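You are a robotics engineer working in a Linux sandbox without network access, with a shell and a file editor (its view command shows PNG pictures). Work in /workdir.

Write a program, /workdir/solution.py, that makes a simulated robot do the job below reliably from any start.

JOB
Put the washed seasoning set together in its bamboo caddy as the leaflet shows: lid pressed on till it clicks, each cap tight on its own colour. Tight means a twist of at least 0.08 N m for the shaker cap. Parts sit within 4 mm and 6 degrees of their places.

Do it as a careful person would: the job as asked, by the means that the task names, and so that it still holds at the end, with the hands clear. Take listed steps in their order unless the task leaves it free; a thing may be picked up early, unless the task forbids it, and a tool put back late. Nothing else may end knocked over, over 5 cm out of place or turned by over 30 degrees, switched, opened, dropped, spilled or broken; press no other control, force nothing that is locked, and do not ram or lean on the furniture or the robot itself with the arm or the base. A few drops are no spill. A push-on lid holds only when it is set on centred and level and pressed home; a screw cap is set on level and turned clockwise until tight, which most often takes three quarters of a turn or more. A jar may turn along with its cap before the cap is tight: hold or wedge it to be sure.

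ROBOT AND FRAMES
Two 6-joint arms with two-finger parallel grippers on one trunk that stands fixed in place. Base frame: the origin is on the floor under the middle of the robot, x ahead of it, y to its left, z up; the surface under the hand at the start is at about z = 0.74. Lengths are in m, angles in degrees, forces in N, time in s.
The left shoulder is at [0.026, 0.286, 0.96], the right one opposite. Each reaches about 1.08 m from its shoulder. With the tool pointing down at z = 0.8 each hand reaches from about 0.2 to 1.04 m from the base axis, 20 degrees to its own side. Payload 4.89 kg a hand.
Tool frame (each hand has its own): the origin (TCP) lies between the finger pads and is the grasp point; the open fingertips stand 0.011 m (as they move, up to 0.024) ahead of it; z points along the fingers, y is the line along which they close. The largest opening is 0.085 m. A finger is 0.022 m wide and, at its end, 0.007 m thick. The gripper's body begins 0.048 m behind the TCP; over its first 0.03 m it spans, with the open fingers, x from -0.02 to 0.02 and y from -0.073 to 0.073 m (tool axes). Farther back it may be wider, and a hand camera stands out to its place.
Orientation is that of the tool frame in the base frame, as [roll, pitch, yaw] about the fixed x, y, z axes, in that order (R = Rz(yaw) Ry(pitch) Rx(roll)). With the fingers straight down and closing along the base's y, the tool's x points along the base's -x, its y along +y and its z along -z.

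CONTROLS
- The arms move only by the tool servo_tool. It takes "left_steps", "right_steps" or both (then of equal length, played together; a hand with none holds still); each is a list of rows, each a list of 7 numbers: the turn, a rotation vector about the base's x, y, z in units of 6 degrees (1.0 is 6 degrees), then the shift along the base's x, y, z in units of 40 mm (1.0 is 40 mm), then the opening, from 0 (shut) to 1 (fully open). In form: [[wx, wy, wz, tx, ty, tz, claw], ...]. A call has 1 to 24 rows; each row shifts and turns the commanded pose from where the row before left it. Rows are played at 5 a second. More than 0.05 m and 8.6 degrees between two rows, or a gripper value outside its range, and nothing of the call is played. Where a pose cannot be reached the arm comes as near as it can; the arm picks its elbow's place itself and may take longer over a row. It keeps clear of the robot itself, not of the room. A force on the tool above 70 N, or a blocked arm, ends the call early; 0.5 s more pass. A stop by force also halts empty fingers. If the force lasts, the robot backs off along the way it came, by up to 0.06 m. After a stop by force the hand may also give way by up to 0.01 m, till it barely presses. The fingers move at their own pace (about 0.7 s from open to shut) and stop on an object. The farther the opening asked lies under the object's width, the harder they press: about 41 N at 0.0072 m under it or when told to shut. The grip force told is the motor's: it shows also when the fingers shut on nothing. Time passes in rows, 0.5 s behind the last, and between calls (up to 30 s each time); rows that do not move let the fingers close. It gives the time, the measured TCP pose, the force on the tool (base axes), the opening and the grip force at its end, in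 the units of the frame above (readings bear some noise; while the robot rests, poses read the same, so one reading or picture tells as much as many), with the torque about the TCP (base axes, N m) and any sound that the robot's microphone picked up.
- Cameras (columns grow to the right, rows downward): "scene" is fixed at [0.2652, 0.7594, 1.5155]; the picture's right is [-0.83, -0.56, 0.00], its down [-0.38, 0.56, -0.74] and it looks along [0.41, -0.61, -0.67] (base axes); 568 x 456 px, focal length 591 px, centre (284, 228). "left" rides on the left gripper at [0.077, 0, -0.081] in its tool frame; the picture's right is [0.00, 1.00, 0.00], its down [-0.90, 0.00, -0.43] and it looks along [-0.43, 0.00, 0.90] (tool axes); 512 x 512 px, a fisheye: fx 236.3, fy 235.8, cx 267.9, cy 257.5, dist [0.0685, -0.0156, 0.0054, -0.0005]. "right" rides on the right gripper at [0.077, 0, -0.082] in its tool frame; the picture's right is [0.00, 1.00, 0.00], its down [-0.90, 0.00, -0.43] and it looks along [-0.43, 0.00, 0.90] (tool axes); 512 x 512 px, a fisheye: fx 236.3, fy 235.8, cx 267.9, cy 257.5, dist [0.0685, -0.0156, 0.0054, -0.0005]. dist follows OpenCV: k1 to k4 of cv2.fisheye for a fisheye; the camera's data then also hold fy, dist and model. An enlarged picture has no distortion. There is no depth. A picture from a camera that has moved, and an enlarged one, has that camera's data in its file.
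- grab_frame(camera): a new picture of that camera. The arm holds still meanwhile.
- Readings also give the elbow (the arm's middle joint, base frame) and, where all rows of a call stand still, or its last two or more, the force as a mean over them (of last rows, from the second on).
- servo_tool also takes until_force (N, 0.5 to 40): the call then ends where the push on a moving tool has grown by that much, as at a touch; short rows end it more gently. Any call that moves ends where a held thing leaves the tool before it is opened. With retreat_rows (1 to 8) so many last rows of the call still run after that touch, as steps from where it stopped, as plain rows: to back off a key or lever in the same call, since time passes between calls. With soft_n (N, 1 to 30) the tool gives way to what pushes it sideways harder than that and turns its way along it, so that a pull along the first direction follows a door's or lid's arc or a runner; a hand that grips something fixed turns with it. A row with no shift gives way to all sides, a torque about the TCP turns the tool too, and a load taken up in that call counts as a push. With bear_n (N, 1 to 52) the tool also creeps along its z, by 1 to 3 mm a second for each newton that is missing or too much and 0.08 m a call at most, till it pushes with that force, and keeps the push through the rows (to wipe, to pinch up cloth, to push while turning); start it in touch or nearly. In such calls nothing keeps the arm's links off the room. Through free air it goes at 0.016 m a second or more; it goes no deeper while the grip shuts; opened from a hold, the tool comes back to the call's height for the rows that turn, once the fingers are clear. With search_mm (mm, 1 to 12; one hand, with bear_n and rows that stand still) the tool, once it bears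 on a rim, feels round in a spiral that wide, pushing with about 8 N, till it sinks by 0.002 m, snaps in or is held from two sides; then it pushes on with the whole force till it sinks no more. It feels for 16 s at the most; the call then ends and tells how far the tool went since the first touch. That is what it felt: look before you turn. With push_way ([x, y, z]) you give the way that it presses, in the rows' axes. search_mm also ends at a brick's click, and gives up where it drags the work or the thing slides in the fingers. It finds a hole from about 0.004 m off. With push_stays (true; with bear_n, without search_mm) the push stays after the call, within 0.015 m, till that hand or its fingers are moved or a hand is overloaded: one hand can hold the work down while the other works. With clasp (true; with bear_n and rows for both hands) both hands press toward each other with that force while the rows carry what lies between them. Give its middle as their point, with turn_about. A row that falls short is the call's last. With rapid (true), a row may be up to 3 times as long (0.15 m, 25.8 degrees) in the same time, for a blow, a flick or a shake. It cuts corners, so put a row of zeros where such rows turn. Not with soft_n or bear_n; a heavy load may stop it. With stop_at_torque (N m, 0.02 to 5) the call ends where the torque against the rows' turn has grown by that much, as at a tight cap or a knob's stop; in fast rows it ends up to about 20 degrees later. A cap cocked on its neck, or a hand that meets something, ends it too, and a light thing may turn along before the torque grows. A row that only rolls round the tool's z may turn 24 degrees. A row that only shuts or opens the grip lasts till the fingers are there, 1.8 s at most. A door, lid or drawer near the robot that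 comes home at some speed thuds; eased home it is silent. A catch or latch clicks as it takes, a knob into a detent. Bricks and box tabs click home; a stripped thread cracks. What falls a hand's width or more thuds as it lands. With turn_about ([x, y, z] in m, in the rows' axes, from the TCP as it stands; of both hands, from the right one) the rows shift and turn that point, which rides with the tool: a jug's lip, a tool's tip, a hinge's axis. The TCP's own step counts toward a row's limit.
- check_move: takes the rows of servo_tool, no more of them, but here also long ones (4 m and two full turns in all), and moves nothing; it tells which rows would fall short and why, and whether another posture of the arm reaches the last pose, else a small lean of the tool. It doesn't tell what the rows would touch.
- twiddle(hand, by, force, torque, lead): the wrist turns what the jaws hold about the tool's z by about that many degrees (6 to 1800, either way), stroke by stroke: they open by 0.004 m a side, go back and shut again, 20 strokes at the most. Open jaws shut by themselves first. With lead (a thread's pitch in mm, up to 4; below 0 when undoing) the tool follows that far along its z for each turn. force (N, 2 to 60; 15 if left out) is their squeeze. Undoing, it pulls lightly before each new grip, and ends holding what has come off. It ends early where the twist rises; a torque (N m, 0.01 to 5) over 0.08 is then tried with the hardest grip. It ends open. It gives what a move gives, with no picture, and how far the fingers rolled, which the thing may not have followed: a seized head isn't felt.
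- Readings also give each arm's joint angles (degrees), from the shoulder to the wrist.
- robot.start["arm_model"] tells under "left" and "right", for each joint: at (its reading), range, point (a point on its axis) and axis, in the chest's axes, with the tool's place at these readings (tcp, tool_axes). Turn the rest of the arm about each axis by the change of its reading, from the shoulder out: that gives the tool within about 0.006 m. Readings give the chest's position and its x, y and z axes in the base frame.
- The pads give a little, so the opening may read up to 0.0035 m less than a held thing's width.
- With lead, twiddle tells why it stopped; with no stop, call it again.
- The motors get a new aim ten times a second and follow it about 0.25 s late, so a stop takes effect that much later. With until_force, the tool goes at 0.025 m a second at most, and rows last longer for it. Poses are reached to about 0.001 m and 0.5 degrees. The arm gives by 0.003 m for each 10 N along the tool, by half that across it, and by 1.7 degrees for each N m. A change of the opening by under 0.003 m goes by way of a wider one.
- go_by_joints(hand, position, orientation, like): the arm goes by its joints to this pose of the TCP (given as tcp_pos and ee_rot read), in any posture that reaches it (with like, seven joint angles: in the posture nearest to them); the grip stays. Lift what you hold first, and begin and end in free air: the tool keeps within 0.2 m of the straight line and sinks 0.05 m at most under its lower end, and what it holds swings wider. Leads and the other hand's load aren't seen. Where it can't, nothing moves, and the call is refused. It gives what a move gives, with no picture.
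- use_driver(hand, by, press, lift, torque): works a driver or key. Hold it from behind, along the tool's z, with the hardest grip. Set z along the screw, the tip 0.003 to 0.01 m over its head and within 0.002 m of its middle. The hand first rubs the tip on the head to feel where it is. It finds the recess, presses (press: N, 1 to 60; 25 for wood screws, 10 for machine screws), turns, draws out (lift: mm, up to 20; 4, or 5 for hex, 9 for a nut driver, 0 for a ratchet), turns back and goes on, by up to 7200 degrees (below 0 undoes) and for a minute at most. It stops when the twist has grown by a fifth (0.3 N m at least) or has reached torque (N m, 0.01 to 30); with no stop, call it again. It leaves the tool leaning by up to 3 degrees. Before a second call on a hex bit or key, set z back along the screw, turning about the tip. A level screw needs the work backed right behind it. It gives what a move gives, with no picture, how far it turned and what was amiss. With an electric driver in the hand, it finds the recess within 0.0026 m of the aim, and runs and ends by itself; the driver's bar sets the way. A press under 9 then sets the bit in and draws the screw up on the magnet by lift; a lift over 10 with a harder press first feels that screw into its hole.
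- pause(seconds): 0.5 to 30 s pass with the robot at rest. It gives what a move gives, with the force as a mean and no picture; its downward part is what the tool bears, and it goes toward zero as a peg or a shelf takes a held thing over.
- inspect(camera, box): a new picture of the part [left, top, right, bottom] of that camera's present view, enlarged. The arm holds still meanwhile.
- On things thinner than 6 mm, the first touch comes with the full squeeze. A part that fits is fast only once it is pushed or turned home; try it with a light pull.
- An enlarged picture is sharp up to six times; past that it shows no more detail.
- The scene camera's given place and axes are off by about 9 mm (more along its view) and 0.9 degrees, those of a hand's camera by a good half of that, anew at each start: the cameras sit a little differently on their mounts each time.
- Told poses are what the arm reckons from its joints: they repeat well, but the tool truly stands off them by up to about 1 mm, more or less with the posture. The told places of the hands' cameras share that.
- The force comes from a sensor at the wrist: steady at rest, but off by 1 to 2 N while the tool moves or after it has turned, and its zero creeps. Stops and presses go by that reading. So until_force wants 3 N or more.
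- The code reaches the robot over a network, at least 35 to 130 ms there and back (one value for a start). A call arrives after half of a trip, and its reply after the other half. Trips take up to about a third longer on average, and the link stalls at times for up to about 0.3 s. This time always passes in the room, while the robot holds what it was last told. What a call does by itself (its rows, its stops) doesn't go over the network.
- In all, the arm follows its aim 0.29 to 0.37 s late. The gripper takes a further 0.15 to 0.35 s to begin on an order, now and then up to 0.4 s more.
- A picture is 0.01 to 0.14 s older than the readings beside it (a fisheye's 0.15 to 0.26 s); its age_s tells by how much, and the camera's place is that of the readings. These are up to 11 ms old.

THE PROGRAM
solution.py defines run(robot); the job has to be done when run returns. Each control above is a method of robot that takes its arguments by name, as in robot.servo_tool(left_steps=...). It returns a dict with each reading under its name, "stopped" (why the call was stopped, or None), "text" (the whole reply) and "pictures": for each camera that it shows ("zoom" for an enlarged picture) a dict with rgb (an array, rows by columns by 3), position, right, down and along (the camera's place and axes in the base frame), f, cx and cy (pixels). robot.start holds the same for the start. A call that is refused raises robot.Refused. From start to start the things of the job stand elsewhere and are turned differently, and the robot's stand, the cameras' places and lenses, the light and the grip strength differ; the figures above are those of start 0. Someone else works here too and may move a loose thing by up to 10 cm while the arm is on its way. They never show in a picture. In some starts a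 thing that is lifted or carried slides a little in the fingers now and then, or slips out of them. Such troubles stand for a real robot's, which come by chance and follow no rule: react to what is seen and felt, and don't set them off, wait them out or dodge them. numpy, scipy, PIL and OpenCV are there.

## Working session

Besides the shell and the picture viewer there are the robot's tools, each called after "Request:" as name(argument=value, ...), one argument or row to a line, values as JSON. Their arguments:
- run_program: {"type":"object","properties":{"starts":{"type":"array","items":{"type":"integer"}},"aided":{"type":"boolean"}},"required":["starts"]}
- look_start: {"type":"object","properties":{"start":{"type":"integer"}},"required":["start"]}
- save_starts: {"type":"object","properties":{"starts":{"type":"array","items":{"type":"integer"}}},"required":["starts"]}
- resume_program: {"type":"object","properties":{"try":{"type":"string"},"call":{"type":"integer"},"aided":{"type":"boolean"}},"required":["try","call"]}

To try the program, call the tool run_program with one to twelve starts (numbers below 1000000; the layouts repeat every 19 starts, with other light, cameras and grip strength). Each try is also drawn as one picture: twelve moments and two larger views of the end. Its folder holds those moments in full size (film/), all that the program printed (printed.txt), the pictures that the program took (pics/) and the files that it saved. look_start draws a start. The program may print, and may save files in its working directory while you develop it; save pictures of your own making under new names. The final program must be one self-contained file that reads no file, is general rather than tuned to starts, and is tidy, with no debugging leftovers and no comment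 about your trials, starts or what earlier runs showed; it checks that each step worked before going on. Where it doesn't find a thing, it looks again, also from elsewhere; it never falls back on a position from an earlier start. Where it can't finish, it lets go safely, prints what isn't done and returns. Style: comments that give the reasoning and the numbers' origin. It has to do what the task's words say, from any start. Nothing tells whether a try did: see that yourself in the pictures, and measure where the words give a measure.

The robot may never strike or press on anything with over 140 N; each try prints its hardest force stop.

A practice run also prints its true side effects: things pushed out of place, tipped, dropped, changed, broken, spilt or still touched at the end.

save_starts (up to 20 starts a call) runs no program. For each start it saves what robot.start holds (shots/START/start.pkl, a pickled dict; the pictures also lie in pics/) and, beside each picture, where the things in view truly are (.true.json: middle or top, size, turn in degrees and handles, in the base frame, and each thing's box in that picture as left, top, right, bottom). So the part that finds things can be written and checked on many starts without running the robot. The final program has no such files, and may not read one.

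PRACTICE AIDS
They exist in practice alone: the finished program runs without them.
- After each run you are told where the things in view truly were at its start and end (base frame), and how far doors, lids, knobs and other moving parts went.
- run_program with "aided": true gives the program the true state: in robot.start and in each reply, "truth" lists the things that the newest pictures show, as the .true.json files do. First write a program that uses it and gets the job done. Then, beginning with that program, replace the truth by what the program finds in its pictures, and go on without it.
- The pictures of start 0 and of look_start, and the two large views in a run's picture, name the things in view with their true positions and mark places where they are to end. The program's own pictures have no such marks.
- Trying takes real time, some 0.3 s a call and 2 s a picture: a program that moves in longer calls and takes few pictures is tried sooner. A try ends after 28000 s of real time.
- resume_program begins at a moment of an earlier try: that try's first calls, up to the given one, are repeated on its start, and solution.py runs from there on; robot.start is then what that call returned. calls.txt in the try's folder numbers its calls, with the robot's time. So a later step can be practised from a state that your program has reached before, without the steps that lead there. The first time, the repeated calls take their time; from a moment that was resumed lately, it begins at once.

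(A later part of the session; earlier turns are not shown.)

```bash
cd /workdir; cat src/d_view.py src/e_find.py
```

```text
# ---------------------------------------------------------------- pictures

class View:
    """One picture with its camera. `tool` is the hand's pose, `mount` the camera's on the hand."""

    def __init__(self, picture, tool, mount, opening):
        self.lens, self.tool, self.opening = picture, tool, opening
        self.mount = mount  #dev
        self.pose = tool @ mount
        self.eye = self.pose[:3, 3]
        self.rgb = np.float32(picture["rgb"])
        # Brightness and two colour differences. Shadows only change the first, so colour counts more.
        self.tones = self.rgb @ np.float32([[0.33, 1.0, 0.5], [0.34, -1.0, 0.5], [0.33, 0.0, -1.0]])

    def grain(self):
        """The usual step from pixel to pixel where there is no edge."""
        return np.median(length(cv2.Sobel(self.tones, cv2.CV_32F, 1, 0, ksize=5, scale=1 / 64)[::4, ::4]))

    def pixels(self, points):
        """Where points of the base frame show in the picture."""
        local = carry(inverse(self.pose), points)
        lens, across, depth = self.lens, local[..., :2], local[..., 2:]
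        if "dist" in lens:
            radius = length(across)[..., None] + 1e-12
            angle = np.minimum(np.arctan2(radius, depth), 1.6)
            across = across / radius * angle * np.polyval([*lens["dist"][::-1], 1.0], angle ** 2)
        else:
            across = across / np.maximum(depth, 1e-3)
        return across * [lens["f"], lens.get("fy", lens["f"])] + [lens["cx"], lens["cy"]]

    def holds(self, pixels, border=3):
        """Which pixels lie in the picture; a fisheye's corners are black beyond 1.15 f."""
        inside = np.all((pixels > border) & (pixels < np.array(self.rgb.shape[1::-1]) - 1 - border), axis=-1)
        if "dist" in self.lens:
            inside &= length(pixels - [self.lens["cx"], self.lens["cy"]]) < 1.15 * self.lens["f"]
        return inside

    def sees(self, points, covers=()):
        """Which points are in the picture, hidden neither by the hand nor by the things in `covers`."""
        seen = self.holds(self.pixels(points))
        for shape, place in [(hand_shape(self.opening), self.tool), *((c.kind.shape, c.pose) for c in covers)]:
            back = inverse(place)
            seen[seen] = ~shape.hides(carry(back, self.eye), carry(back, points[seen]))
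        return seen

    def in_front(self, kind, pose, things):
        """Those of the things that may stand between the camera and a thing at that pose."""
        line = np.linspace(self.eye, kind.middle(pose), 30)
        return [thing for thing in things if thing.distance(line).min() < kind.size]

    def scale_at(self, point):
        """Pixels for each metre at that point."""
        slopes = (self.pixels(point + MM * np.eye(3)) - self.pixels(point)) / MM
        return np.sqrt(np.sum(slopes ** 2) / 2)

    def aimed(self, point, half, step):
        """What a camera in the same place sees round a point when aimed right at it, at `step` m a pixel."""
        distance, count = length(point - self.eye), round(half / step)
        pose = nudged(self.pose, np.r_[0, 0, 0, spin_between(self.pose[:3, 2], point - self.eye)])
        ticks = step * np.arange(-count, count + 1)
        plane = carry(pose, np.dstack(np.broadcast_arrays(ticks, ticks[:, None], distance)))
        smooth = cv2.GaussianBlur(self.rgb, None, 0.4 * step * self.scale_at(point))
        picture = {"rgb": sample(smooth, self.pixels(plane)), "f": distance / step, "cx": count, "cy": count}
        return View(picture, self.tool, inverse(self.tool) @ pose, self.opening)


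def sample(image, pixels):
    """Bilinear look-up at an array of (column, row) pairs of any shape."""
    flat = np.float32(pixels).reshape(-1, 2)
    rows = -(-len(flat) // 1024)
    padded = np.resize(flat, (max(rows, 1), 1024, 2))
    found = cv2.remap(image, padded, None, cv2.INTER_LINEAR, borderMode=cv2.BORDER_REPLICATE)
    return found.reshape(padded.size // 2, -1)[:len(flat)].reshape(pixels.shape[:-1] + image.shape[2:])


class Outline:
    """The edge points of a shape that a view should show, given the things that may cover them."""

    def __init__(self, view, shape, pose, covers=()):
        seen = shape.edges_seen(carry(inverse(pose), view.eye))
        points = carry(pose, shape.points[seen])
        pixels = view.pixels(points)
        along = view.pixels(points + 0.1 * MM * shape.tangents[seen] @ pose[:3, :3].T) - pixels
        keep = view.sees(points, covers)
        self.share_seen = keep.mean()
        self.scale = view.scale_at(points[keep].mean(axis=0)) if keep.any() else 1.0
        keep &= length(along) > 0.02 * MM * self.scale      # not edges that point at the camera
        self.view, self.pose, self.points, self.pixels = view, pose, shape.points[seen[keep]], pixels[keep]
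        self.normals = unit(along[keep])[:, ::-1] * [1, -1]

    def steps(self, reach):
        """The six sharpest steps in the picture across each point, within reach: their offsets (m) and weights."""
        ticks = np.arange(-int(reach * self.scale) - 4, int(reach * self.scale) + 5)
        line = self.pixels[:, None] + ticks[None, :, None] * self.normals[:, None]
        aside = self.normals[:, None, ::-1] * [-1.5, 1.5]
        left, middle, right = (sample(self.view.tones, line + side * aside) for side in (-1, 0, 1))
        profile = (left + middle + right) / 3
        across = length(profile[:, 3:-1] - profile[:, 1:-3] + 0.5 * (profile[:, 4:] - profile[:, :-4])) / 4
        lengthwise = length((right - left)[:, 1:-3] + (right - left)[:, 2:-2] + (right - left)[:, 3:-1]) / 9
        before, peak, after = across[:, :-2], across[:, 1:-1], across[:, 2:]
        # An edge that runs the wrong way, or a step as weak as the grain, doesn't count.
        valid = (peak > before) & (peak >= after) & (peak > max(1.0, 1.5 * self.view.grain))
        valid &= (lengthwise[:, 1:-1] < 0.5 * peak + 0.5) & self.view.holds(line[:, 3:-3], border=2)
        place = ticks[3:-3] + 0.5 * (before - after) / np.minimum(before - 2 * peak + after, -1e-6)
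        peak, place = (np.pad(np.where(valid, values, 0), ((0, 0), (0, 3))) for values in (peak, place))
        best = np.argsort(-peak, axis=1)[:, :6]
        peak, place = (np.take_along_axis(values, best, 1) for values in (peak, place))
        # Sharpening leaves weak echoes beside a strong edge: they are weighed against it.
        return place / self.scale, peak ** 2 / (peak ** 2 + 2.0 ** 2 + (0.3 * peak[:, :1]) ** 2)

    def slopes(self):
        """How far (m) the points move across their edges with each of the pose's six changes."""
        moved = [self.view.pixels(carry(nudged(self.pose, step), self.points)) for step in 1e-5 * np.eye(6)]
        return np.sum((moved - self.pixels) * self.normals, axis=2).T / 1e-5 / self.scale


# ---------------------------------------------------------------- finding things

def slack(aside, up, tilt, yaw):
    """Six changes, as columns, by which a standing thing's pose may well be off (mm and degrees)."""
    return np.diag([aside * MM, aside * MM, up * MM, *np.radians([tilt, tilt, yaw])])


STANDING = slack(3, 0.5, 0.2, 5)
FROM_AFAR = slack(3, 4, 0.6, 5)     # allows for a camera whose place on the hand is only as told
TUMBLED = slack(4, 10, 8, 8)
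ASKEW = slack(3, 2, 2, 4)           # once a fallen part has been seen from two places


def fit(views, shape, pose, give, reach=3 * MM, covers=()):
    """The pose within reach that fits the pictures best, and the share of the edges found there.

    Thin walls show as pairs of edges, and a fit can settle on the wrong one of a pair. So the
    first round sets out from 60 poses spread over the slack `give`, and the best one goes on.
    """
    def pull(blur):
        """How far the steps within about this distance draw each point, and how surely."""
        gaps = offsets - (tried @ slopes.T)[..., None]
        odds = weights * np.exp(-0.5 * (gaps / blur) ** 2)
        total = odds.sum(axis=-1)
        return (odds * gaps).sum(axis=-1) / (total + 1e-12), total / (total + 0.1)

    first = pose
    tried = np.random.default_rng(0).normal(size=(60, 6)) * np.linspace(0, 1, 60)[:, None]
    for span in (reach, max(reach / 4, 0.8 * MM), 0.6 * MM):
        outlines = [Outline(view, shape, pose, covers) for view in views]
        if min(len(outline.points) for outline in outlines) < 25:
            return pose, 0.0
        offsets, weights = np.concatenate([outline.steps(span) for outline in outlines], axis=1)
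        slopes = np.concatenate([outline.slopes() for outline in outlines]) @ give
        strayed = np.linalg.solve(give, change_between(first, pose))
        finest = max(0.2 * MM, *(0.7 / outline.scale for outline in outlines))
        for blur in np.geomspace(max(0.3 * span, finest), finest, 8):
            gaps, sure = pull(blur)
            # Neighbouring points err alike, so a whole outline counts as no more than eight readings.
            weighted = slopes.T * sure[:, None] * 8 * len(views) / max(len(slopes), 50) / blur ** 2
            wanted = weighted @ gaps[..., None] - (strayed + tried)[..., None]
            tried = tried + np.linalg.solve(weighted @ slopes + np.eye(6), wanted)[..., 0]
        _, sure = pull(finest)
        best = np.argmax(sure.mean(axis=1) - 0.005 * length(strayed + tried) ** 2)
        pose, share = nudged(pose, give @ tried[best]), np.mean(sure[best] > 0.5)
        tried = np.zeros((1, 6))
    return pose, share


def ranked(fits):
    return sorted(fits, key=lambda item: -item[1])


def best_of(fits):
    return ranked(fits)[0]


@functools.lru_cache(maxsize=8)
def edge_directions(view, blur):
    """For each pixel the cosine and sine of twice the edge's angle, fading out where there is none."""
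    smooth = cv2.GaussianBlur(view.tones, None, max(0.7, 0.5 * blur))
    gx, gy = (cv2.Sobel(smooth, cv2.CV_32F, dx, 1 - dx, scale=1 / 8) for dx in (1, 0))
    xx, yy, xy = (cv2.GaussianBlur(np.sum(a * b, axis=2), None, 0.7 * blur) for a, b in ((gx, gx), (gy, gy), (gx, gy)))
    return np.float32(np.dstack([xx - yy, 2 * xy]) / (xx + yy + 3.0 / max(blur, 1) ** 2)[..., None])


def best_shift(view, kind, pose, moves, blur, covers=()):
    """The pose after that one of the moves which lays its outline best on the picture's edges, and a score."""
    outline = Outline(view, kind.shape, pose, covers)
    if len(outline.points) < 25:
        return pose, -1.0
    some = np.linspace(0, len(outline.points) - 1, min(120, len(outline.points))).astype(int)
    nx, ny = outline.normals[some].T
    there = sample(edge_directions(view, round(blur, 1)), view.pixels(carry(pose, outline.points[some]) + moves[:, None]))
    scores = (there[..., 0] @ (nx * nx - ny * ny) + there[..., 1] @ (2 * nx * ny)) / len(some)
    return shift(*moves[np.argmax(scores)]) @ pose, scores.max()


def search(view, kind, pose, radius, swing, give, covers=()):
    """Slides and turns a shape round a pose; returns the best fit and its share of edges."""
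    middle = kind.middle(pose)
    step = max(1.5 * MM, 1.6 / view.scale_at(middle), radius / 12)
    ticks = step * np.arange(-round(radius / step), round(radius / step) + 1)
    moves = np.array([(x, y, 0) for x in ticks for y in ticks if np.hypot(x, y) <= radius + step / 2])
    swing = min(swing, kind.period / 2 if abs(pose[2, 2]) > 0.9 else 180)
    lever = length((carry(pose, kind.hull) - middle)[:, :2]).max()
    yaws = np.linspace(-swing, swing, 1 + 2 * int(np.ceil(np.radians(swing) * lever / (2 * step))))
    blur = 0.8 * step * view.scale_at(middle)
    found = ranked(best_shift(view, kind, swung(pose, middle, yaw), moves, blur, covers) for yaw in yaws)
    return best_of([fit([view], kind.shape, guess, give, 2 * step, covers) for guess, _ in found[:3]])


def search_in_depth(view, kind, pose, radius, swing, give, covers=()):
    """The same at several distances. A camera whose place is only as told may be 25 mm off along its view."""
    first, share = best = search(view, kind, pose, radius, swing, give, covers)
    for nearer in (-8, 8, -16, 16, -24, 24):
        if share > 0.3 and best[1] < 0.9:
            guess = shift(*nearer * MM * unit(view.eye - first[:3, 3])) @ first
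            best = best_of([best, search(view, kind, guess, 0.02, 4, give, covers)])
    return best


def way_of_search(kind):
    """Only the caddy is looked for before the cameras are calibrated."""
    return search_in_depth if kind is CADDY else search


# The parts' hues (degrees) in light that shows the cups white. The table then has TABLE_COLOUR.
HUES = {"red": 4, "orange": 17, "bamboo": 36, "yellow": 43, "lime": 100, "green": 130}
TABLE_COLOUR = np.float32([0.82, 1.0, 0.9])
NEAREST, FARTHEST = 0.42, 1.25      # the stretch of x in which things are looked for


def table_grid(view, height, spacing):
    """Points of a level plane within 0.4 m to either side of the camera."""
    xs, ys = np.arange(NEAREST, FARTHEST, spacing), view.eye[1] + np.arange(-0.4, 0.4, spacing)
    return np.dstack([*np.meshgrid(xs, ys), np.full((len(ys), len(xs)), height)])


def colour_gains(view):
    """Factors that undo a camera's colour cast, from a view in which the table prevails."""
    points = table_grid(view, TABLE, 0.02).reshape(-1, 3)
    points = points[(np.abs(points[:, 0] - (NEAREST + FARTHEST) / 2) < 0.2) & view.sees(points)]
    return TABLE_COLOUR / np.maximum(np.median(sample(view.rgb, view.pixels(points)), axis=0), 1)


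def hue_saturation_value(rgb):
    return np.moveaxis(cv2.cvtColor(np.float32(rgb), cv2.COLOR_RGB2HSV), -1, 0)


def likeness(rgb, colour):
    """From 0 to 1, how much each pixel has that colour, once the camera's cast is undone."""
    hue, saturation, value = hue_saturation_value(rgb)
    if colour == "white":
        return np.exp(-(saturation / 0.12) ** 2) * np.minimum(value / 2, 1)
    return np.exp(-(wrapped(hue - HUES[colour]) / 16) ** 2) * np.minimum(saturation * value / 0.5, 1)


def colour_spots(view, gains, patch, colour):
    """Points at which a thing on the table might show such a patch, the likeliest first."""
    spacing = max(2.0, patch.outer / 16)
    points = table_grid(view, TABLE + patch.height * MM, spacing * MM)
    pixels = view.pixels(points)
    alike = likeness(sample(cv2.GaussianBlur(view.rgb, None, 0.7), pixels) * gains, colour) * view.holds(pixels)
    # The colour has to fill the patch and to stop at a band of 15 mm along its border.
    ticks = spacing * np.arange(-int((patch.outer + 20) / spacing), int((patch.outer + 20) / spacing) + 1)
    radius = np.hypot(*np.meshgrid(ticks, ticks))
    beyond = np.maximum(radius - patch.outer, patch.inner - radius)
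    inside, band = beyond <= 0, (beyond > 5) & (beyond < 20)
    scores = cv2.filter2D(np.float32(alike), -1, inside / inside.sum() - band / band.sum())
    # Beyond 42 degrees from straight down, things hide each other too much.
    scores[length(points[..., :2] - view.eye[:2]) > 0.9 * (view.eye[2] - TABLE)] = 0
    while scores.max() > 0.13:
        best = points[np.unravel_index(np.argmax(scores), scores.shape)]
        scores[length(points - best) < (patch.outer + 10) * MM] = 0
        yield best


def colour_of(view, gains, kind, pose, covers):
    """Which of the set's three colours a cap or a shaker has; None if too little of it shows."""
    spots = pose @ np.array(kind.paint)
    points = spots[:, :3, 3]
    facing = np.sum(spots[:, :3, 2] * unit(view.eye - points), axis=1) > 0.15
    points = points[facing & view.sees(points, covers)]
    if len(points) < 5:
        return None
    hues = hue_saturation_value(sample(cv2.GaussianBlur(view.rgb, None, 1), view.pixels(points))[None] * gains)[0]
    misses = {colour: np.median(np.abs(wrapped(hues - HUES[colour]))) for colour in POCKET_OF}
    note("    hues", np.median(wrapped(hues - 60)) + 60)  #dev
    return min(misses, key=misses.get)


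def candidates(view, gains, thing, known):
    """Poses at which the thing may stand in a wide view from above, the best fitting first."""
    kind, patch = thing.kind, thing.kind.patch
    fits = []
    for x, y, _ in itertools.islice(colour_spots(view, gains, patch, patch.colour or thing.colour), 40):
        guess = shift(x, y, TABLE)
        covers = view.in_front(kind, guess, known)
        taken = any(other.distance([x, y, TABLE + MM]) < 0 for other in known)
        if taken or not view.sees(carry(guess, [[0, 0, patch.height * MM]]), covers)[0]:
            continue
        fits.append(way_of_search(kind)(view, kind, guess, (8 + 0.4 * patch.outer) * MM, 180, FROM_AFAR, covers))
        if len(fits) == 8:
            break
    # In a wide view the real thing shows 0.6 of its edges or more.
    return [pose for pose, share in ranked(fits) if share > 0.5]


def likely_spots(view, gains, thing, known):
    """Where a wide view shows a lost part's colours: near its last place first, and on known things last."""
    def doubt(spot):
        sight = np.linspace(view.eye, spot + 0.03 * unit(spot - view.eye), 80)
        return length(spot[:2] - thing.pose[:2, 3]) + 0.15 * any(other.distance(sight).min() < 5 * MM for other in known)

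    patch = thing.kind.patch
    patch = replace(patch, inner=0, outer=patch.outer - patch.inner, height=40)
    spots = [spot for colour in (thing.colour, patch.colour) if colour for spot in colour_spots(view, gains, patch, colour)]
    kept = []
    for spot in sorted(spots, key=doubt):
        if all(length(spot - other) > 0.7 * thing.kind.size for other in kept):
            kept.append(spot)
    return kept[:5]


def tumbled_candidates(view, gains, thing, spot):
    """Poses in any attitude, on the table or on other things, in which a part may cover a spot of a view.

    Its outlines from all sides, 15 degrees apart, are turned and scaled as stencils and slid over
    the picture's edge directions, where edges near its colour count the most. The three best
    poses of each slant are kept, since one view often can't tell the slants apart.
    """
    kind = thing.kind
    cell = max(1.2 * MM, kind.size / 20)
    flat = view.aimed(spot, 2.3 * kind.size + 0.01, cell / 2)
    coloured = cv2.dilate(cv2.blur(likeness(flat.rgb * gains, thing.colour or kind.patch.colour), (3, 3)), np.ones((9, 9)))
    directions = np.float32((edge_directions(flat, 2.0) * (0.4 + 0.6 * coloured[..., None]))[::2, ::2])
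    distance, centre, half = length(spot - view.eye), flat.lens["cx"], int(1.35 * kind.size / cell)
    distances = distance * (view.eye[2] - TABLE - np.array([0.015, 0.05, 0.085])) / (view.eye[2] - spot[2])

    def match(aspect, outline, roll, away):
        spin = np.exp(1j * np.radians(roll))
        points = (outline.pixels - centre) @ [[0.5], [0.5j]] * spin * distance / away
        columns, rows = np.rint(points.view(float)).astype(int).clip(-half, half).T + half
        stencil = np.zeros((2 * half + 1, 2 * half + 1, 1), np.complex64)
        np.add.at(stencil, (rows, columns, 0), (outline.normals @ [1, 1j] * spin) ** 2)
        _, score, _, corner = cv2.minMaxLoc(cv2.matchTemplate(directions, stencil.view(np.float32), cv2.TM_CCORR))
        swing = spin_between(UP, [*(np.add(corner, half) - centre / 2) * cell, distance])
        pose = flat.pose @ nudged(np.eye(4), np.r_[0, 0, 0, swing]) @ upright(0, 0, away, roll) @ aspect
        return pose, score / (len(points) + 25)

    poses = []
    for slant in range(0, 181, 15):
        found, kept = [], []
        sides = max(1, round(kind.period * np.sin(np.radians(slant)) / 15))
        for side in np.arange(sides) * kind.period / sides:
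            aspect = DOWN @ turn("y", slant) @ upright(0, 0, -kind.height / 2, side)
            outline = Outline(flat, kind.shape, flat.pose @ shift(z=distance) @ aspect)
            found += [best_of([match(aspect, outline, roll, away) for away in distances]) for roll in range(0, 360, 10)]
        for pose, _ in ranked(found):
            if len(kept) < 3 and all(kind.gap(pose, other) > 5 * cell for other in kept):
                kept.append(pose)
        poses += kept
    return poses


def best_tumbled(views, kind, guesses, known):
    """The pose near one of the guesses that views from two places bear out best, and its share of edges.

    The closed side of a cap or cup fits wherever the open side does, so the number of edges counts too.
    """
    def evidence(pose, share):
        return (share - 0.35) * sum(len(Outline(view, kind.shape, pose, known).points) for view in views)

    def at_its_distance(pose):
        moves = np.outer(np.arange(-0.08, 0.08, 0.004), unit(views[0].eye - kind.middle(pose)))
        moves = moves[moves[:, 2] >= min(TABLE - 0.015 - kind.lowest(pose), moves[-1, 2])]
        return best_shift(views[1], kind, pose, moves, (MM + kind.size / 40) * views[1].scale_at(guesses[0][:3, 3]))[0]

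    known = [other for other in known if other.distance(guesses[0][:3, 3]) < 0.25]
    fits = [fit(views, kind.shape, at_its_distance(guess), TUMBLED, 4 * MM + kind.size / 8) for guess in guesses]
    fits = [fit(views, kind.shape, pose, TUMBLED / 2, 4 * MM, known) for pose, share in fits if share > 0.25]
    fits = [(pose, share) for pose, share in fits if kind.lowest(pose) > TABLE - 5 * MM
            and not any(other.kind is kind and length(kind.middle(pose) - kind.middle(other.pose)) < 0.015 for other in known)]
    return max(fits, key=lambda item: evidence(*item), default=(None, 0.0))


def true_mount(told, sightings):
    """The camera's place on the hand at which all sightings of one standing thing agree.

    A sighting is the tool's pose and the thing's pose as the camera saw it. Also returns where
    the thing stands and the largest distance by which a sighting still disagrees.
    """
    def misses(values):
        mount, standing = nudged(told, values[:6]), upright(*values[6:8], TABLE, values[8])
        return np.array([change_between(standing, tool @ mount @ seen) for tool, seen in sightings])

    def weighed(values):
        # A sighting's place is good to about 0.3 mm. Its slant mostly repeats what was assumed.
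        return (misses(values) / np.diag(slack(0.3, 0.4, 2, 0.2))).ravel()

    first = sightings[0][0] @ told @ sightings[0][1]
    best = least_squares(weighed, np.r_[np.zeros(6), first[:2, 3], yaw_of(first)], x_scale="jac").x
    note("    misses", (misses(best) * [1e3, 1e3, 1e3, 57, 57, 57]).round(1).tolist())  #dev
    return nudged(told, best[:6]), upright(*best[6:8], TABLE, best[8]), length(misses(best)[:, :3]).max()
```

```bash
cd /workdir; cat src/f_arm.py src/g_plan.py
```

```text
# ---------------------------------------------------------------- the arms

class Trouble(Exception):
    """A step did not go as it should."""


class GiveUp(Exception):
    """The job cannot be finished."""


class Arm:
    """One arm with its gripper and camera. Openings are in mm."""

    def __init__(self, robot, side, readings):
        self.robot, self.side, self.readings = robot, side, readings
        self.sign = 1 if side == "left" else -1
        self.bias = np.zeros(6)                   # how the readings differ from the poses that come with pictures
        self.aim = self.pose                      # the commanded pose, from which rows count
        self.claw = min(self.opening, FULLY_OPEN)
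        self.told_mount = self.mount = inverse(self.pose) @ camera_pose(robot.start["pictures"][side])
        self.calibrated = False

        model = robot.start["arm_model"][side]
        joints = np.array(model["point"]) + readings["chest position"]
        hinge = np.array(model["axis"][1])
        self.base = joints[0]
        self.sidestep = (joints[6] - joints[0]) @ hinge
        self.wrist_link = (joints[6] - joints[5]) @ model["axis"][5] * self.sign
        self.tool_length = abs((model["tcp"] - np.array(model["point"][5])) @ model["axis"][6])
        # Upper arm and forearm, less 6 mm, which keeps the elbow bent by 14 degrees or more.
        self.span = sum(length(np.cross(joints[k + 1] - joints[k], hinge)) for k in (2, 3)) - 6 * MM

    @property
    def pose(self):
        pose = shift(*self.readings[f"{self.side}_tcp_pos"])
        pose[:3, :3] = Rotation.from_euler("xyz", self.readings[f"{self.side}_ee_rot"], degrees=True).as_matrix()
        return nudged(pose, -self.bias)

    @property
    def opening(self):
        return self.readings[f"{self.side}_opening"] / MM

    @property
    def force(self):
        return np.array(self.readings[f"{self.side}_ft_force"])

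    @property
    def twist(self):
        """The torque about the plumb line, positive where it opposes a clockwise turn."""
        return self.readings[f"{self.side}_ft_torque"][2]

    def grips(self, width):
        """Whether the fingers have shut on something that wide; the pads give by up to 3.5 mm."""
        return max(width - 4, 1.0) < self.opening < width + 3

    def wrist(self, poses):
        """For tool poses: the wrist's three bends, from the hand to the forearm, and the arm's heading."""
        last = poses[..., :3, 3] - self.tool_length * poses[..., :3, 2]
        out = last - self.base
        heading = np.arctan2(out[..., 1], out[..., 0]) - np.arcsin(self.sidestep / length(out[..., :2]))
        hinge = np.stack([-np.sin(heading), np.cos(heading), 0 * heading], axis=-1)
        middle = last - self.wrist_link * unit(np.cross(poses[..., :3, 2], hinge))
        return last, middle, middle - self.sidestep * hinge, heading

    def posture(self, poses):
        """For tool poses: the reach to spare (m), the last joint's angle and the arm's heading (degrees)."""
        last, middle, first, heading = self.wrist(poses)
        roll = np.arctan2(*(np.sum(poses[..., :3, axis] * (middle - last), axis=-1) for axis in (1, 0)))
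        return self.span - length(first - self.base), np.degrees(roll), np.degrees(heading)

    def links(self, pose):
        """Points along the middle of the wrist and the forearm, which a leaning hand brings low."""
        *bends, first, _ = self.wrist(pose)
        elbow = (first + self.base + UP * np.sqrt(max(0.0, self.span ** 2 - length(first - self.base) ** 2))) / 2
        return np.concatenate([np.linspace(*ends, 8) for ends in itertools.pairwise([*bends, first, elbow])])

    def reaches(self, poses, spare=0.0):
        """The last joint ends at 175 degrees; 10 are kept for corrections."""
        left, roll, _ = self.posture(poses)
        return (left >= spare) & (np.abs(roll) <= 165)

    def line(self, start, goal, step=0.04, ease=True):
        """Poses for the rows of a straight move. The hand rolls the way that its last joint allows."""
        ends = []
        for pose in (start, goal):
            lean = spin_between(-UP, pose[:3, 2])
            _, roll, heading = self.posture(pose)
            yaw = yaw_of(nudged(pose, np.r_[0, 0, 0, -lean]) @ DOWN)
            ends.append(np.r_[pose[:3, 3], lean, np.radians(roll + heading + wrapped(yaw - roll - heading))])
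        way = ends[1] - ends[0]
        rows = max(length(way[:3]) / step, (length(way[3:6]) + abs(way[6])) / np.radians(7.5), 1)
        pace = np.ones(int(np.ceil(rows)))
        if ease and rows > 1:
            pace = np.convolve(pace, [1, 1, 1])
        between = ends[0] + np.outer(np.cumsum(pace) / pace.sum(), way)
        return [nudged(turn("z", np.degrees(state[6])) @ DOWN, state[:6]) for state in between]

    def drawn_in(self, pose):
        """The pose, moved toward the shoulder as far as is needed to reach it."""
        for _ in range(3):
            inward = unit((self.base - pose[:3, 3]) * [1, 1, 0])
            pose = shift(*inward * max(0.0, -self.posture(pose)[0])) @ pose
        return pose

    def match_readings(self, poses, cameras):
        """Brings the readings in line with the cameras' poses, which differ from them by up to 1 mm.

        The pairs are spread evenly round the hand's axis. So their mean difference is the part
        that is fixed in the room, and what remains turns with the hand and belongs to the mount.
        """
        pairs = list(zip(poses, cameras))
        bias = np.mean([change_between(camera @ inverse(self.told_mount), pose) for pose, camera in pairs], axis=0)
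        rest = [change_between(self.told_mount, inverse(nudged(pose, -bias)) @ camera) for pose, camera in pairs]
        self.told_mount = nudged(self.told_mount, np.mean(rest, axis=0))
        self.bias, self.aim = self.bias + bias, nudged(self.aim, -bias)

    def call(self, control, **arguments):
        try:
            reply = getattr(self.robot, control)(**arguments)
        except self.robot.Refused as refusal:
            raise Trouble(f"{control} was refused: {refusal}") from refusal
        self.readings.update(reply)
        return reply

    def play(self, poses, may_stop=False, **options):
        """Moves through the poses, one row each, and returns the last reply."""
        for first in range(0, len(poses), 24):
            part = [self.drawn_in(pose) for pose in poses[first:first + 24]]
            changes = map(change_between, [self.aim, *part], part)
            rows = [np.r_[np.degrees(c[3:]) / 6, c[:3] / 0.04, self.claw / FULLY_OPEN].tolist() for c in changes]
            reply = self.call("servo_tool", **{f"{self.side}_steps": rows}, **options)
            short = "out of reach" in reply["text"]
            self.aim = self.pose if reply["stopped"] or short else part[-1]
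            if short or (reply["stopped"] and not may_stop):
                raise Trouble(reply["stopped"] or f"the {self.side} hand could not reach its aim")
            if reply["stopped"]:
                break
        return reply

    def move(self, goal, step=0.04):
        return self.play(self.line(self.aim, goal, step))

    def rise(self, height, step=0.015):
        return self.move(shift(z=height) @ self.aim, step)

    def feel(self, *goals, force=4.0):
        """Moves slowly by way of the goals until it meets something; tells whether it did."""
        poses = [pose for leg in itertools.pairwise([self.aim, *goals]) for pose in self.line(*leg, 4 * MM, ease=False)]
        return bool(self.play(poses, may_stop=True, until_force=force)["stopped"])

    def settle(self):
        """Waits in free air: pictures are up to 0.26 s older than the pose that comes with them."""
        self.call("pause", seconds=0.5)
        off = change_between(self.aim, self.pose)
        # More than the arm's own 1 mm and 0.5 degrees: a stop or a push has changed the command.
        if length(off[:3]) > 1.0 * MM or length(off[3:]) > np.radians(0.6):
            self.aim = self.pose

    def set_claw(self, opening):
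        self.claw = float(np.clip(opening, 0, FULLY_OPEN))
        return self.play([self.aim] * 2)

    def look(self, points=None):
        """A picture from the hand's camera, enlarged round these points if they lie close enough together."""
        opening = round(max(self.opening, 0))
        picture = None
        if points is not None:
            whole = View(self.robot.start["pictures"][self.side], self.pose, self.mount, opening)
            pixels = whole.pixels(points)
            low, high, size = pixels.min(axis=0), pixels.max(axis=0), whole.rgb.shape[0]
            # No finer than the sharp six times; a wide box would be stretched at its edges and gain nothing.
            half = max((high - low).max() / 2 + 8, size / 12)
            if half < size / 3.6:
                middle = np.clip((low + high) / 2, half, size - half)
                box = [int(round(value)) for value in (*(middle - half), *(middle + half))]
                picture = self.call("inspect", camera=self.side, box=box)["pictures"]["zoom"]
        if picture is None:
            picture = self.call("grab_frame", camera=self.side)["pictures"][self.side]
        return View(picture, camera_pose(picture) @ inverse(self.told_mount), self.mount, opening)


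def camera_pose(picture):
    pose = shift(*picture["position"])
    axes = np.c_[picture["right"], picture["down"], picture["along"]]
    pose[:3, :3] = Rotation.from_matrix(axes).as_matrix()
    return pose


# ---------------------------------------------------------------- planning

@dataclass(eq=False)
class Grasp:
    grip: Grip
    lean: int
    tool: np.ndarray    # in the part's frame

    @property
    def opened(self):
        return round(self.grip.width + 2 * self.grip.gap)


@dataclass(eq=False)
class Transfer:
    cost: float
    thing: Thing
    arm: Arm
    grasp: Grasp
    goal: np.ndarray            # the part's pose at the end
    seat: np.ndarray = None     # the same in its base's frame; None where it is only set on the table

    @property
    def arrived(self):
        return self.thing.rests_at(self.goal, 3 * MM if self.seat is None else self.thing.proud)


def tip_poses(grip):
    """Each lean of a grip with the pose of the fingertips, in the part's frame."""
    sides = (0, 180) if grip.x or grip.y or grip.ends else (0,)
    for around, side in itertools.product(range(0, 360, grip.every), sides):
        if grip.ends:
            yield 90, upright(0, 0, grip.width / 2 * MM, around) @ turn("x", 90) @ upright(0, 0, grip.low * MM, side) @ DOWN
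            continue
        for lean in range(grip.leans[0], grip.leans[1] + 1, 5):
            slant = np.radians(abs(lean))
            height = grip.low + PAD_HALF_WIDTH * np.sin(slant)
            if grip.righting:
                # The tips reach past the part's middle as far as the table and the fingers' links allow.
                past = min(0.4 * grip.width - PAD_HALF_WIDTH * abs(np.cos(slant)), 36 - grip.width / 2)
            else:
                past = (grip.top - height) / 2 * np.tan(slant)
            spot = turn("z", around) @ upright(grip.x * MM, grip.y * MM, height * MM, grip.yaw + side)
            yield lean, spot @ shift(-np.sign(lean) * past * MM) @ turn("y", lean) @ DOWN


@functools.lru_cache(maxsize=None)
def grasps_of(kind, righting):
    return [Grasp(grip, lean, tips @ shift(z=-fingertip(grip.width) * MM))
            for grip in kind.grips if grip.righting == righting for lean, tips in tip_poses(grip)]


def lean_cost(tools):
    """Leaning lengthens the reach but uses less of the pads. One way it also lowers the camera.

    Beyond 57 degrees the wrist would be on the table.
    """
    lean, slope = np.degrees([np.arccos(np.clip(-tools[..., 2, 2], -1, 1)), np.abs(tools[..., 2, 1])])
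    return np.where(lean < 57, lean * np.where(tools[..., 2, 0] < -0.01, 1.3, 1.0) + slope, np.inf)


def clearance(points, things, radius=0.0):
    """The least distance from balls round the points to the things, up to 30 mm."""
    least = 0.03 + radius
    for thing in things:
        near = points[length(points - thing.kind.middle(thing.pose)) < thing.kind.size + least]
        if len(near):
            least = min(least, thing.distance(near).min())
    return least - radius


def crowding(arm, tool, opening, things):
    """A cost for the hand at this pose: none with 8 mm of room all round, endless under 1 mm."""
    points, links = carry(tool, hand_points(opening)), arm.links(tool)
    bulk = points[hand_points(opening)[:, 2] < -0.02]
    room = min(clearance(points, things), bulk[:, 2].min() - TABLE,
               clearance(links, things, LINK_RADIUS), links[:, 2].min() - LINK_RADIUS - TABLE) / MM
    return np.inf if room < 1 or points[:, 2].min() < TABLE + MM else 0.7 * max(0.0, 8 - room) ** 2


STROKE_STEP = 7.5       # degrees in a row; the limit is 8.6
THREAD = 540            # degrees from setting a cap on to the end of its thread


def stroke(arm, tool, opening, centre, step, others):
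    """The poses through which a hand can swing on about a cap's plumb line."""
    poses = np.array([swung(tool, centre, angle) for angle in np.arange(step, 360 * np.sign(step), step)])
    poses = poses[:np.argmin(arm.reaches(poses, 2 * MM))]
    return list(itertools.takewhile(lambda pose: crowding(arm, pose, opening, others) < 25, poses))


def screwing_cost(arm, tool, opening, centre, others):
    """Five for each stroke. A leaning hand swings on a cone, of which the arm reaches only a part."""
    ahead, back = (STROKE_STEP * len(stroke(arm, tool, opening, centre, step, others))
                   for step in (-STROKE_STEP, STROKE_STEP))
    return 5 * (THREAD - ahead) / (ahead + back) if ahead >= 45 else np.inf


def best_transfer(arms, grasps, thing, start, goals, others, seating, limit=np.inf):
    """The cheapest way for one hand to bring a part to one of the goals, or None. No start: it is in the hand."""
    grasps = [grasp for grasp in grasps if grasp.grip.seating or not seating]
    if start is not None:
        # A part that is turned over about the line of closing needs that line about level.
        grasps = [grasp for grasp in grasps if (start @ grasp.tool)[2, 2] < -0.5
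                  and (not grasp.grip.righting or abs((start @ grasp.tool)[2, 1]) < 0.4)]
    if not grasps or not goals:
        return None
    tools = np.array([grasp.tool for grasp in grasps])
    puts = np.array(goals)[:, None] @ tools
    takes = puts if start is None else start @ tools
    dislikes = np.maximum(lean_cost(puts), lean_cost(takes)) + [grasp.grip.cost for grasp in grasps]
    for mishap in thing.mishaps:
        dislikes += 20 * (length(tools[:, :3, 3] - mishap[:3, 3]) < 0.015) * (np.abs(tools[:, :3, 1] @ mishap[:3, 1]) > 0.9)
    options = []
    for arm in arms:
        # The part must be able to go straight up and down; 3 mm are kept for what a closer look may change.
        spare = 0 if start is None else 3 * MM
        able = arm.reaches(puts, spare) & arm.reaches(shift(z=thing.depth * seating + 0.012) @ puts, spare)
        if start is not None:
            able &= arm.reaches(takes, spare) & arm.reaches(shift(z=0.05) @ takes)
        roll = arm.posture(puts)[1]
        costs = dislikes + (abs(roll) + abs(arm.posture(takes)[1] - roll)) / 60
        options += [(costs[i, k], arm, i, k) for i, k in zip(*np.nonzero(able & (costs < limit)))]
    best, at_start, at_goal = None, {}, {}
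    for cost, arm, i, k in sorted(options, key=lambda option: option[0]):
        if cost >= limit:
            break
        opened = grasps[k].opened
        if (arm, k) not in at_start:
            at_start[arm, k] = 0 if start is None else crowding(arm, takes[k], opened, others)
        cost += at_start[arm, k]
        if cost >= limit:
            continue
        key = arm, opened, (puts[i, k].round(4) + 0.0).tobytes()
        if key not in at_goal:
            at_goal[key] = crowding(arm, puts[i, k], opened, others)
            if seating and thing.kind is CAP:
                at_goal[key] += screwing_cost(arm, puts[i, k], opened, goals[i][:3, 3], others)
        cost += at_goal[key]
        if cost < limit:
            best, limit = Transfer(cost, thing, arm, grasps[k], goals[i]), cost
    return best


def resting_places(arms, thing, others, area, lying=False):
    """Some free places on the table for a part on its way, each as poses with a cost; the best first.

    `area` is a polygon that is known to be table. A place should leave 40 mm for the fingers
    and lie where both hands reach it upright.
    """
    kind, attitude, radius = thing.kind, np.eye(4), thing.kind.radius
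    if lying:
        grip, radius = kind.grips[-1], kind.size
        underside = grip.every * round(np.degrees(np.arctan2(-thing.pose[2, 1], -thing.pose[2, 0])) / grip.every)
        attitude = shift(z=grip.width / 2 * MM) @ turn("y", 90) @ upright(0, 0, -kind.height / 2, -underside)
    low, high = area.min(axis=0), area.max(axis=0)
    grid = itertools.product(np.arange(low[0], high[0], 0.015), np.arange(low[1], high[1], 0.015))
    spots = np.array([(x, y, TABLE + 5 * MM) for x, y in grid if cv2.pointPolygonTest(area, (x, y), False) >= 0])
    room = np.full(len(spots), 1.0)
    for other in others:
        room = np.minimum(room, other.distance(spots) - radius)
        if other.kind in (FRAME, TUB):
            room[length(spots - other.pose[:3, 3]) < other.kind.radius] = 0
    spots = spots[:, :2]
    farthest = np.max([length(spots - arm.base[:2]) for arm in arms], axis=0)
    costs = 600 * np.maximum(0, 0.04 - room) + 100 * np.maximum(0, farthest - 0.86)
    costs += 10 * (length(spots - thing.base.pose[:2, 3]) + length(spots - thing.pose[:2, 3]))
    costs[room < 0.012] = np.inf
    for _ in range(8):
        k = np.argmin(costs)
        if costs[k] < np.inf:
            yield [upright(*spots[k], TABLE, yaw) @ attitude for yaw in range(0, 360, 30)], costs[k]
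        costs[length(spots - spots[k]) < 0.06] = np.inf


def free_seats(arms, thing, others):
    """Where a part may go. Far seats come first, while their neighbours leave room for any grip."""
    seats = [thing.base.pose @ seat for seat in thing.seats]
    seats = [seat for seat in seats if not any(other.seated and other.kind is thing.kind
                                               and apart(other.pose, seat) < 0.02 for other in others)]
    far = [seat for seat in seats if all(arm.posture(shift(z=0.14) @ seat @ DOWN)[0] < 0 for arm in arms)]
    return [pose for seat in far or seats for pose in thing.kind.alike(seat)]


def plan(arms, thing, seats, others, area, fallen, begun=None):
    """The next transfer for a part: to one of its seats, or first to a place from where that goes better.

    A part that has fallen over is stood up on the table instead, or first laid down so that this
    can be done. If the part is in a hand already, `begun` is the transfer that it was taken for.
    """
    if begun:
        first_leg = functools.partial(best_transfer, [begun.arm], [begun.grasp], thing, None)
    else:
        first_leg = functools.partial(best_transfer, arms, grasps_of(thing.kind, fallen), thing, thing.pose)
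    goals = [pose for poses, _ in resting_places(arms, thing, others, area) for pose in poses] if fallen else seats
    best, limit = first_leg(goals, others, not fallen), np.inf
    if best:
        best.seat = None if fallen else inverse(thing.base.pose) @ best.goal
        # Setting a part down on the way is worth it only if it saves 25 degrees of lean or the like.
        limit = 0 if begun or best.arrived else best.cost - 25
    for poses, dislike in resting_places(arms, thing, others, area, fallen) if limit > 0 else ():
        # Poses in which it looks the same are one start for the second leg.
        unlike = 12 if fallen else max(1, thing.kind.period // 30)
        for k in range(unlike):
            first = dislike < limit and first_leg(poses[k::unlike], others, False, limit - dislike)
            if not first:
                continue
            cost = dislike + first.cost
            if goals:
                grasps = grasps_of(thing.kind, fallen)
                second = best_transfer(arms, grasps, thing, first.goal, goals, others, not fallen, limit - cost)
                cost += second.cost if second else np.inf
            if cost < limit:
                best, limit = first, cost
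    return best
```

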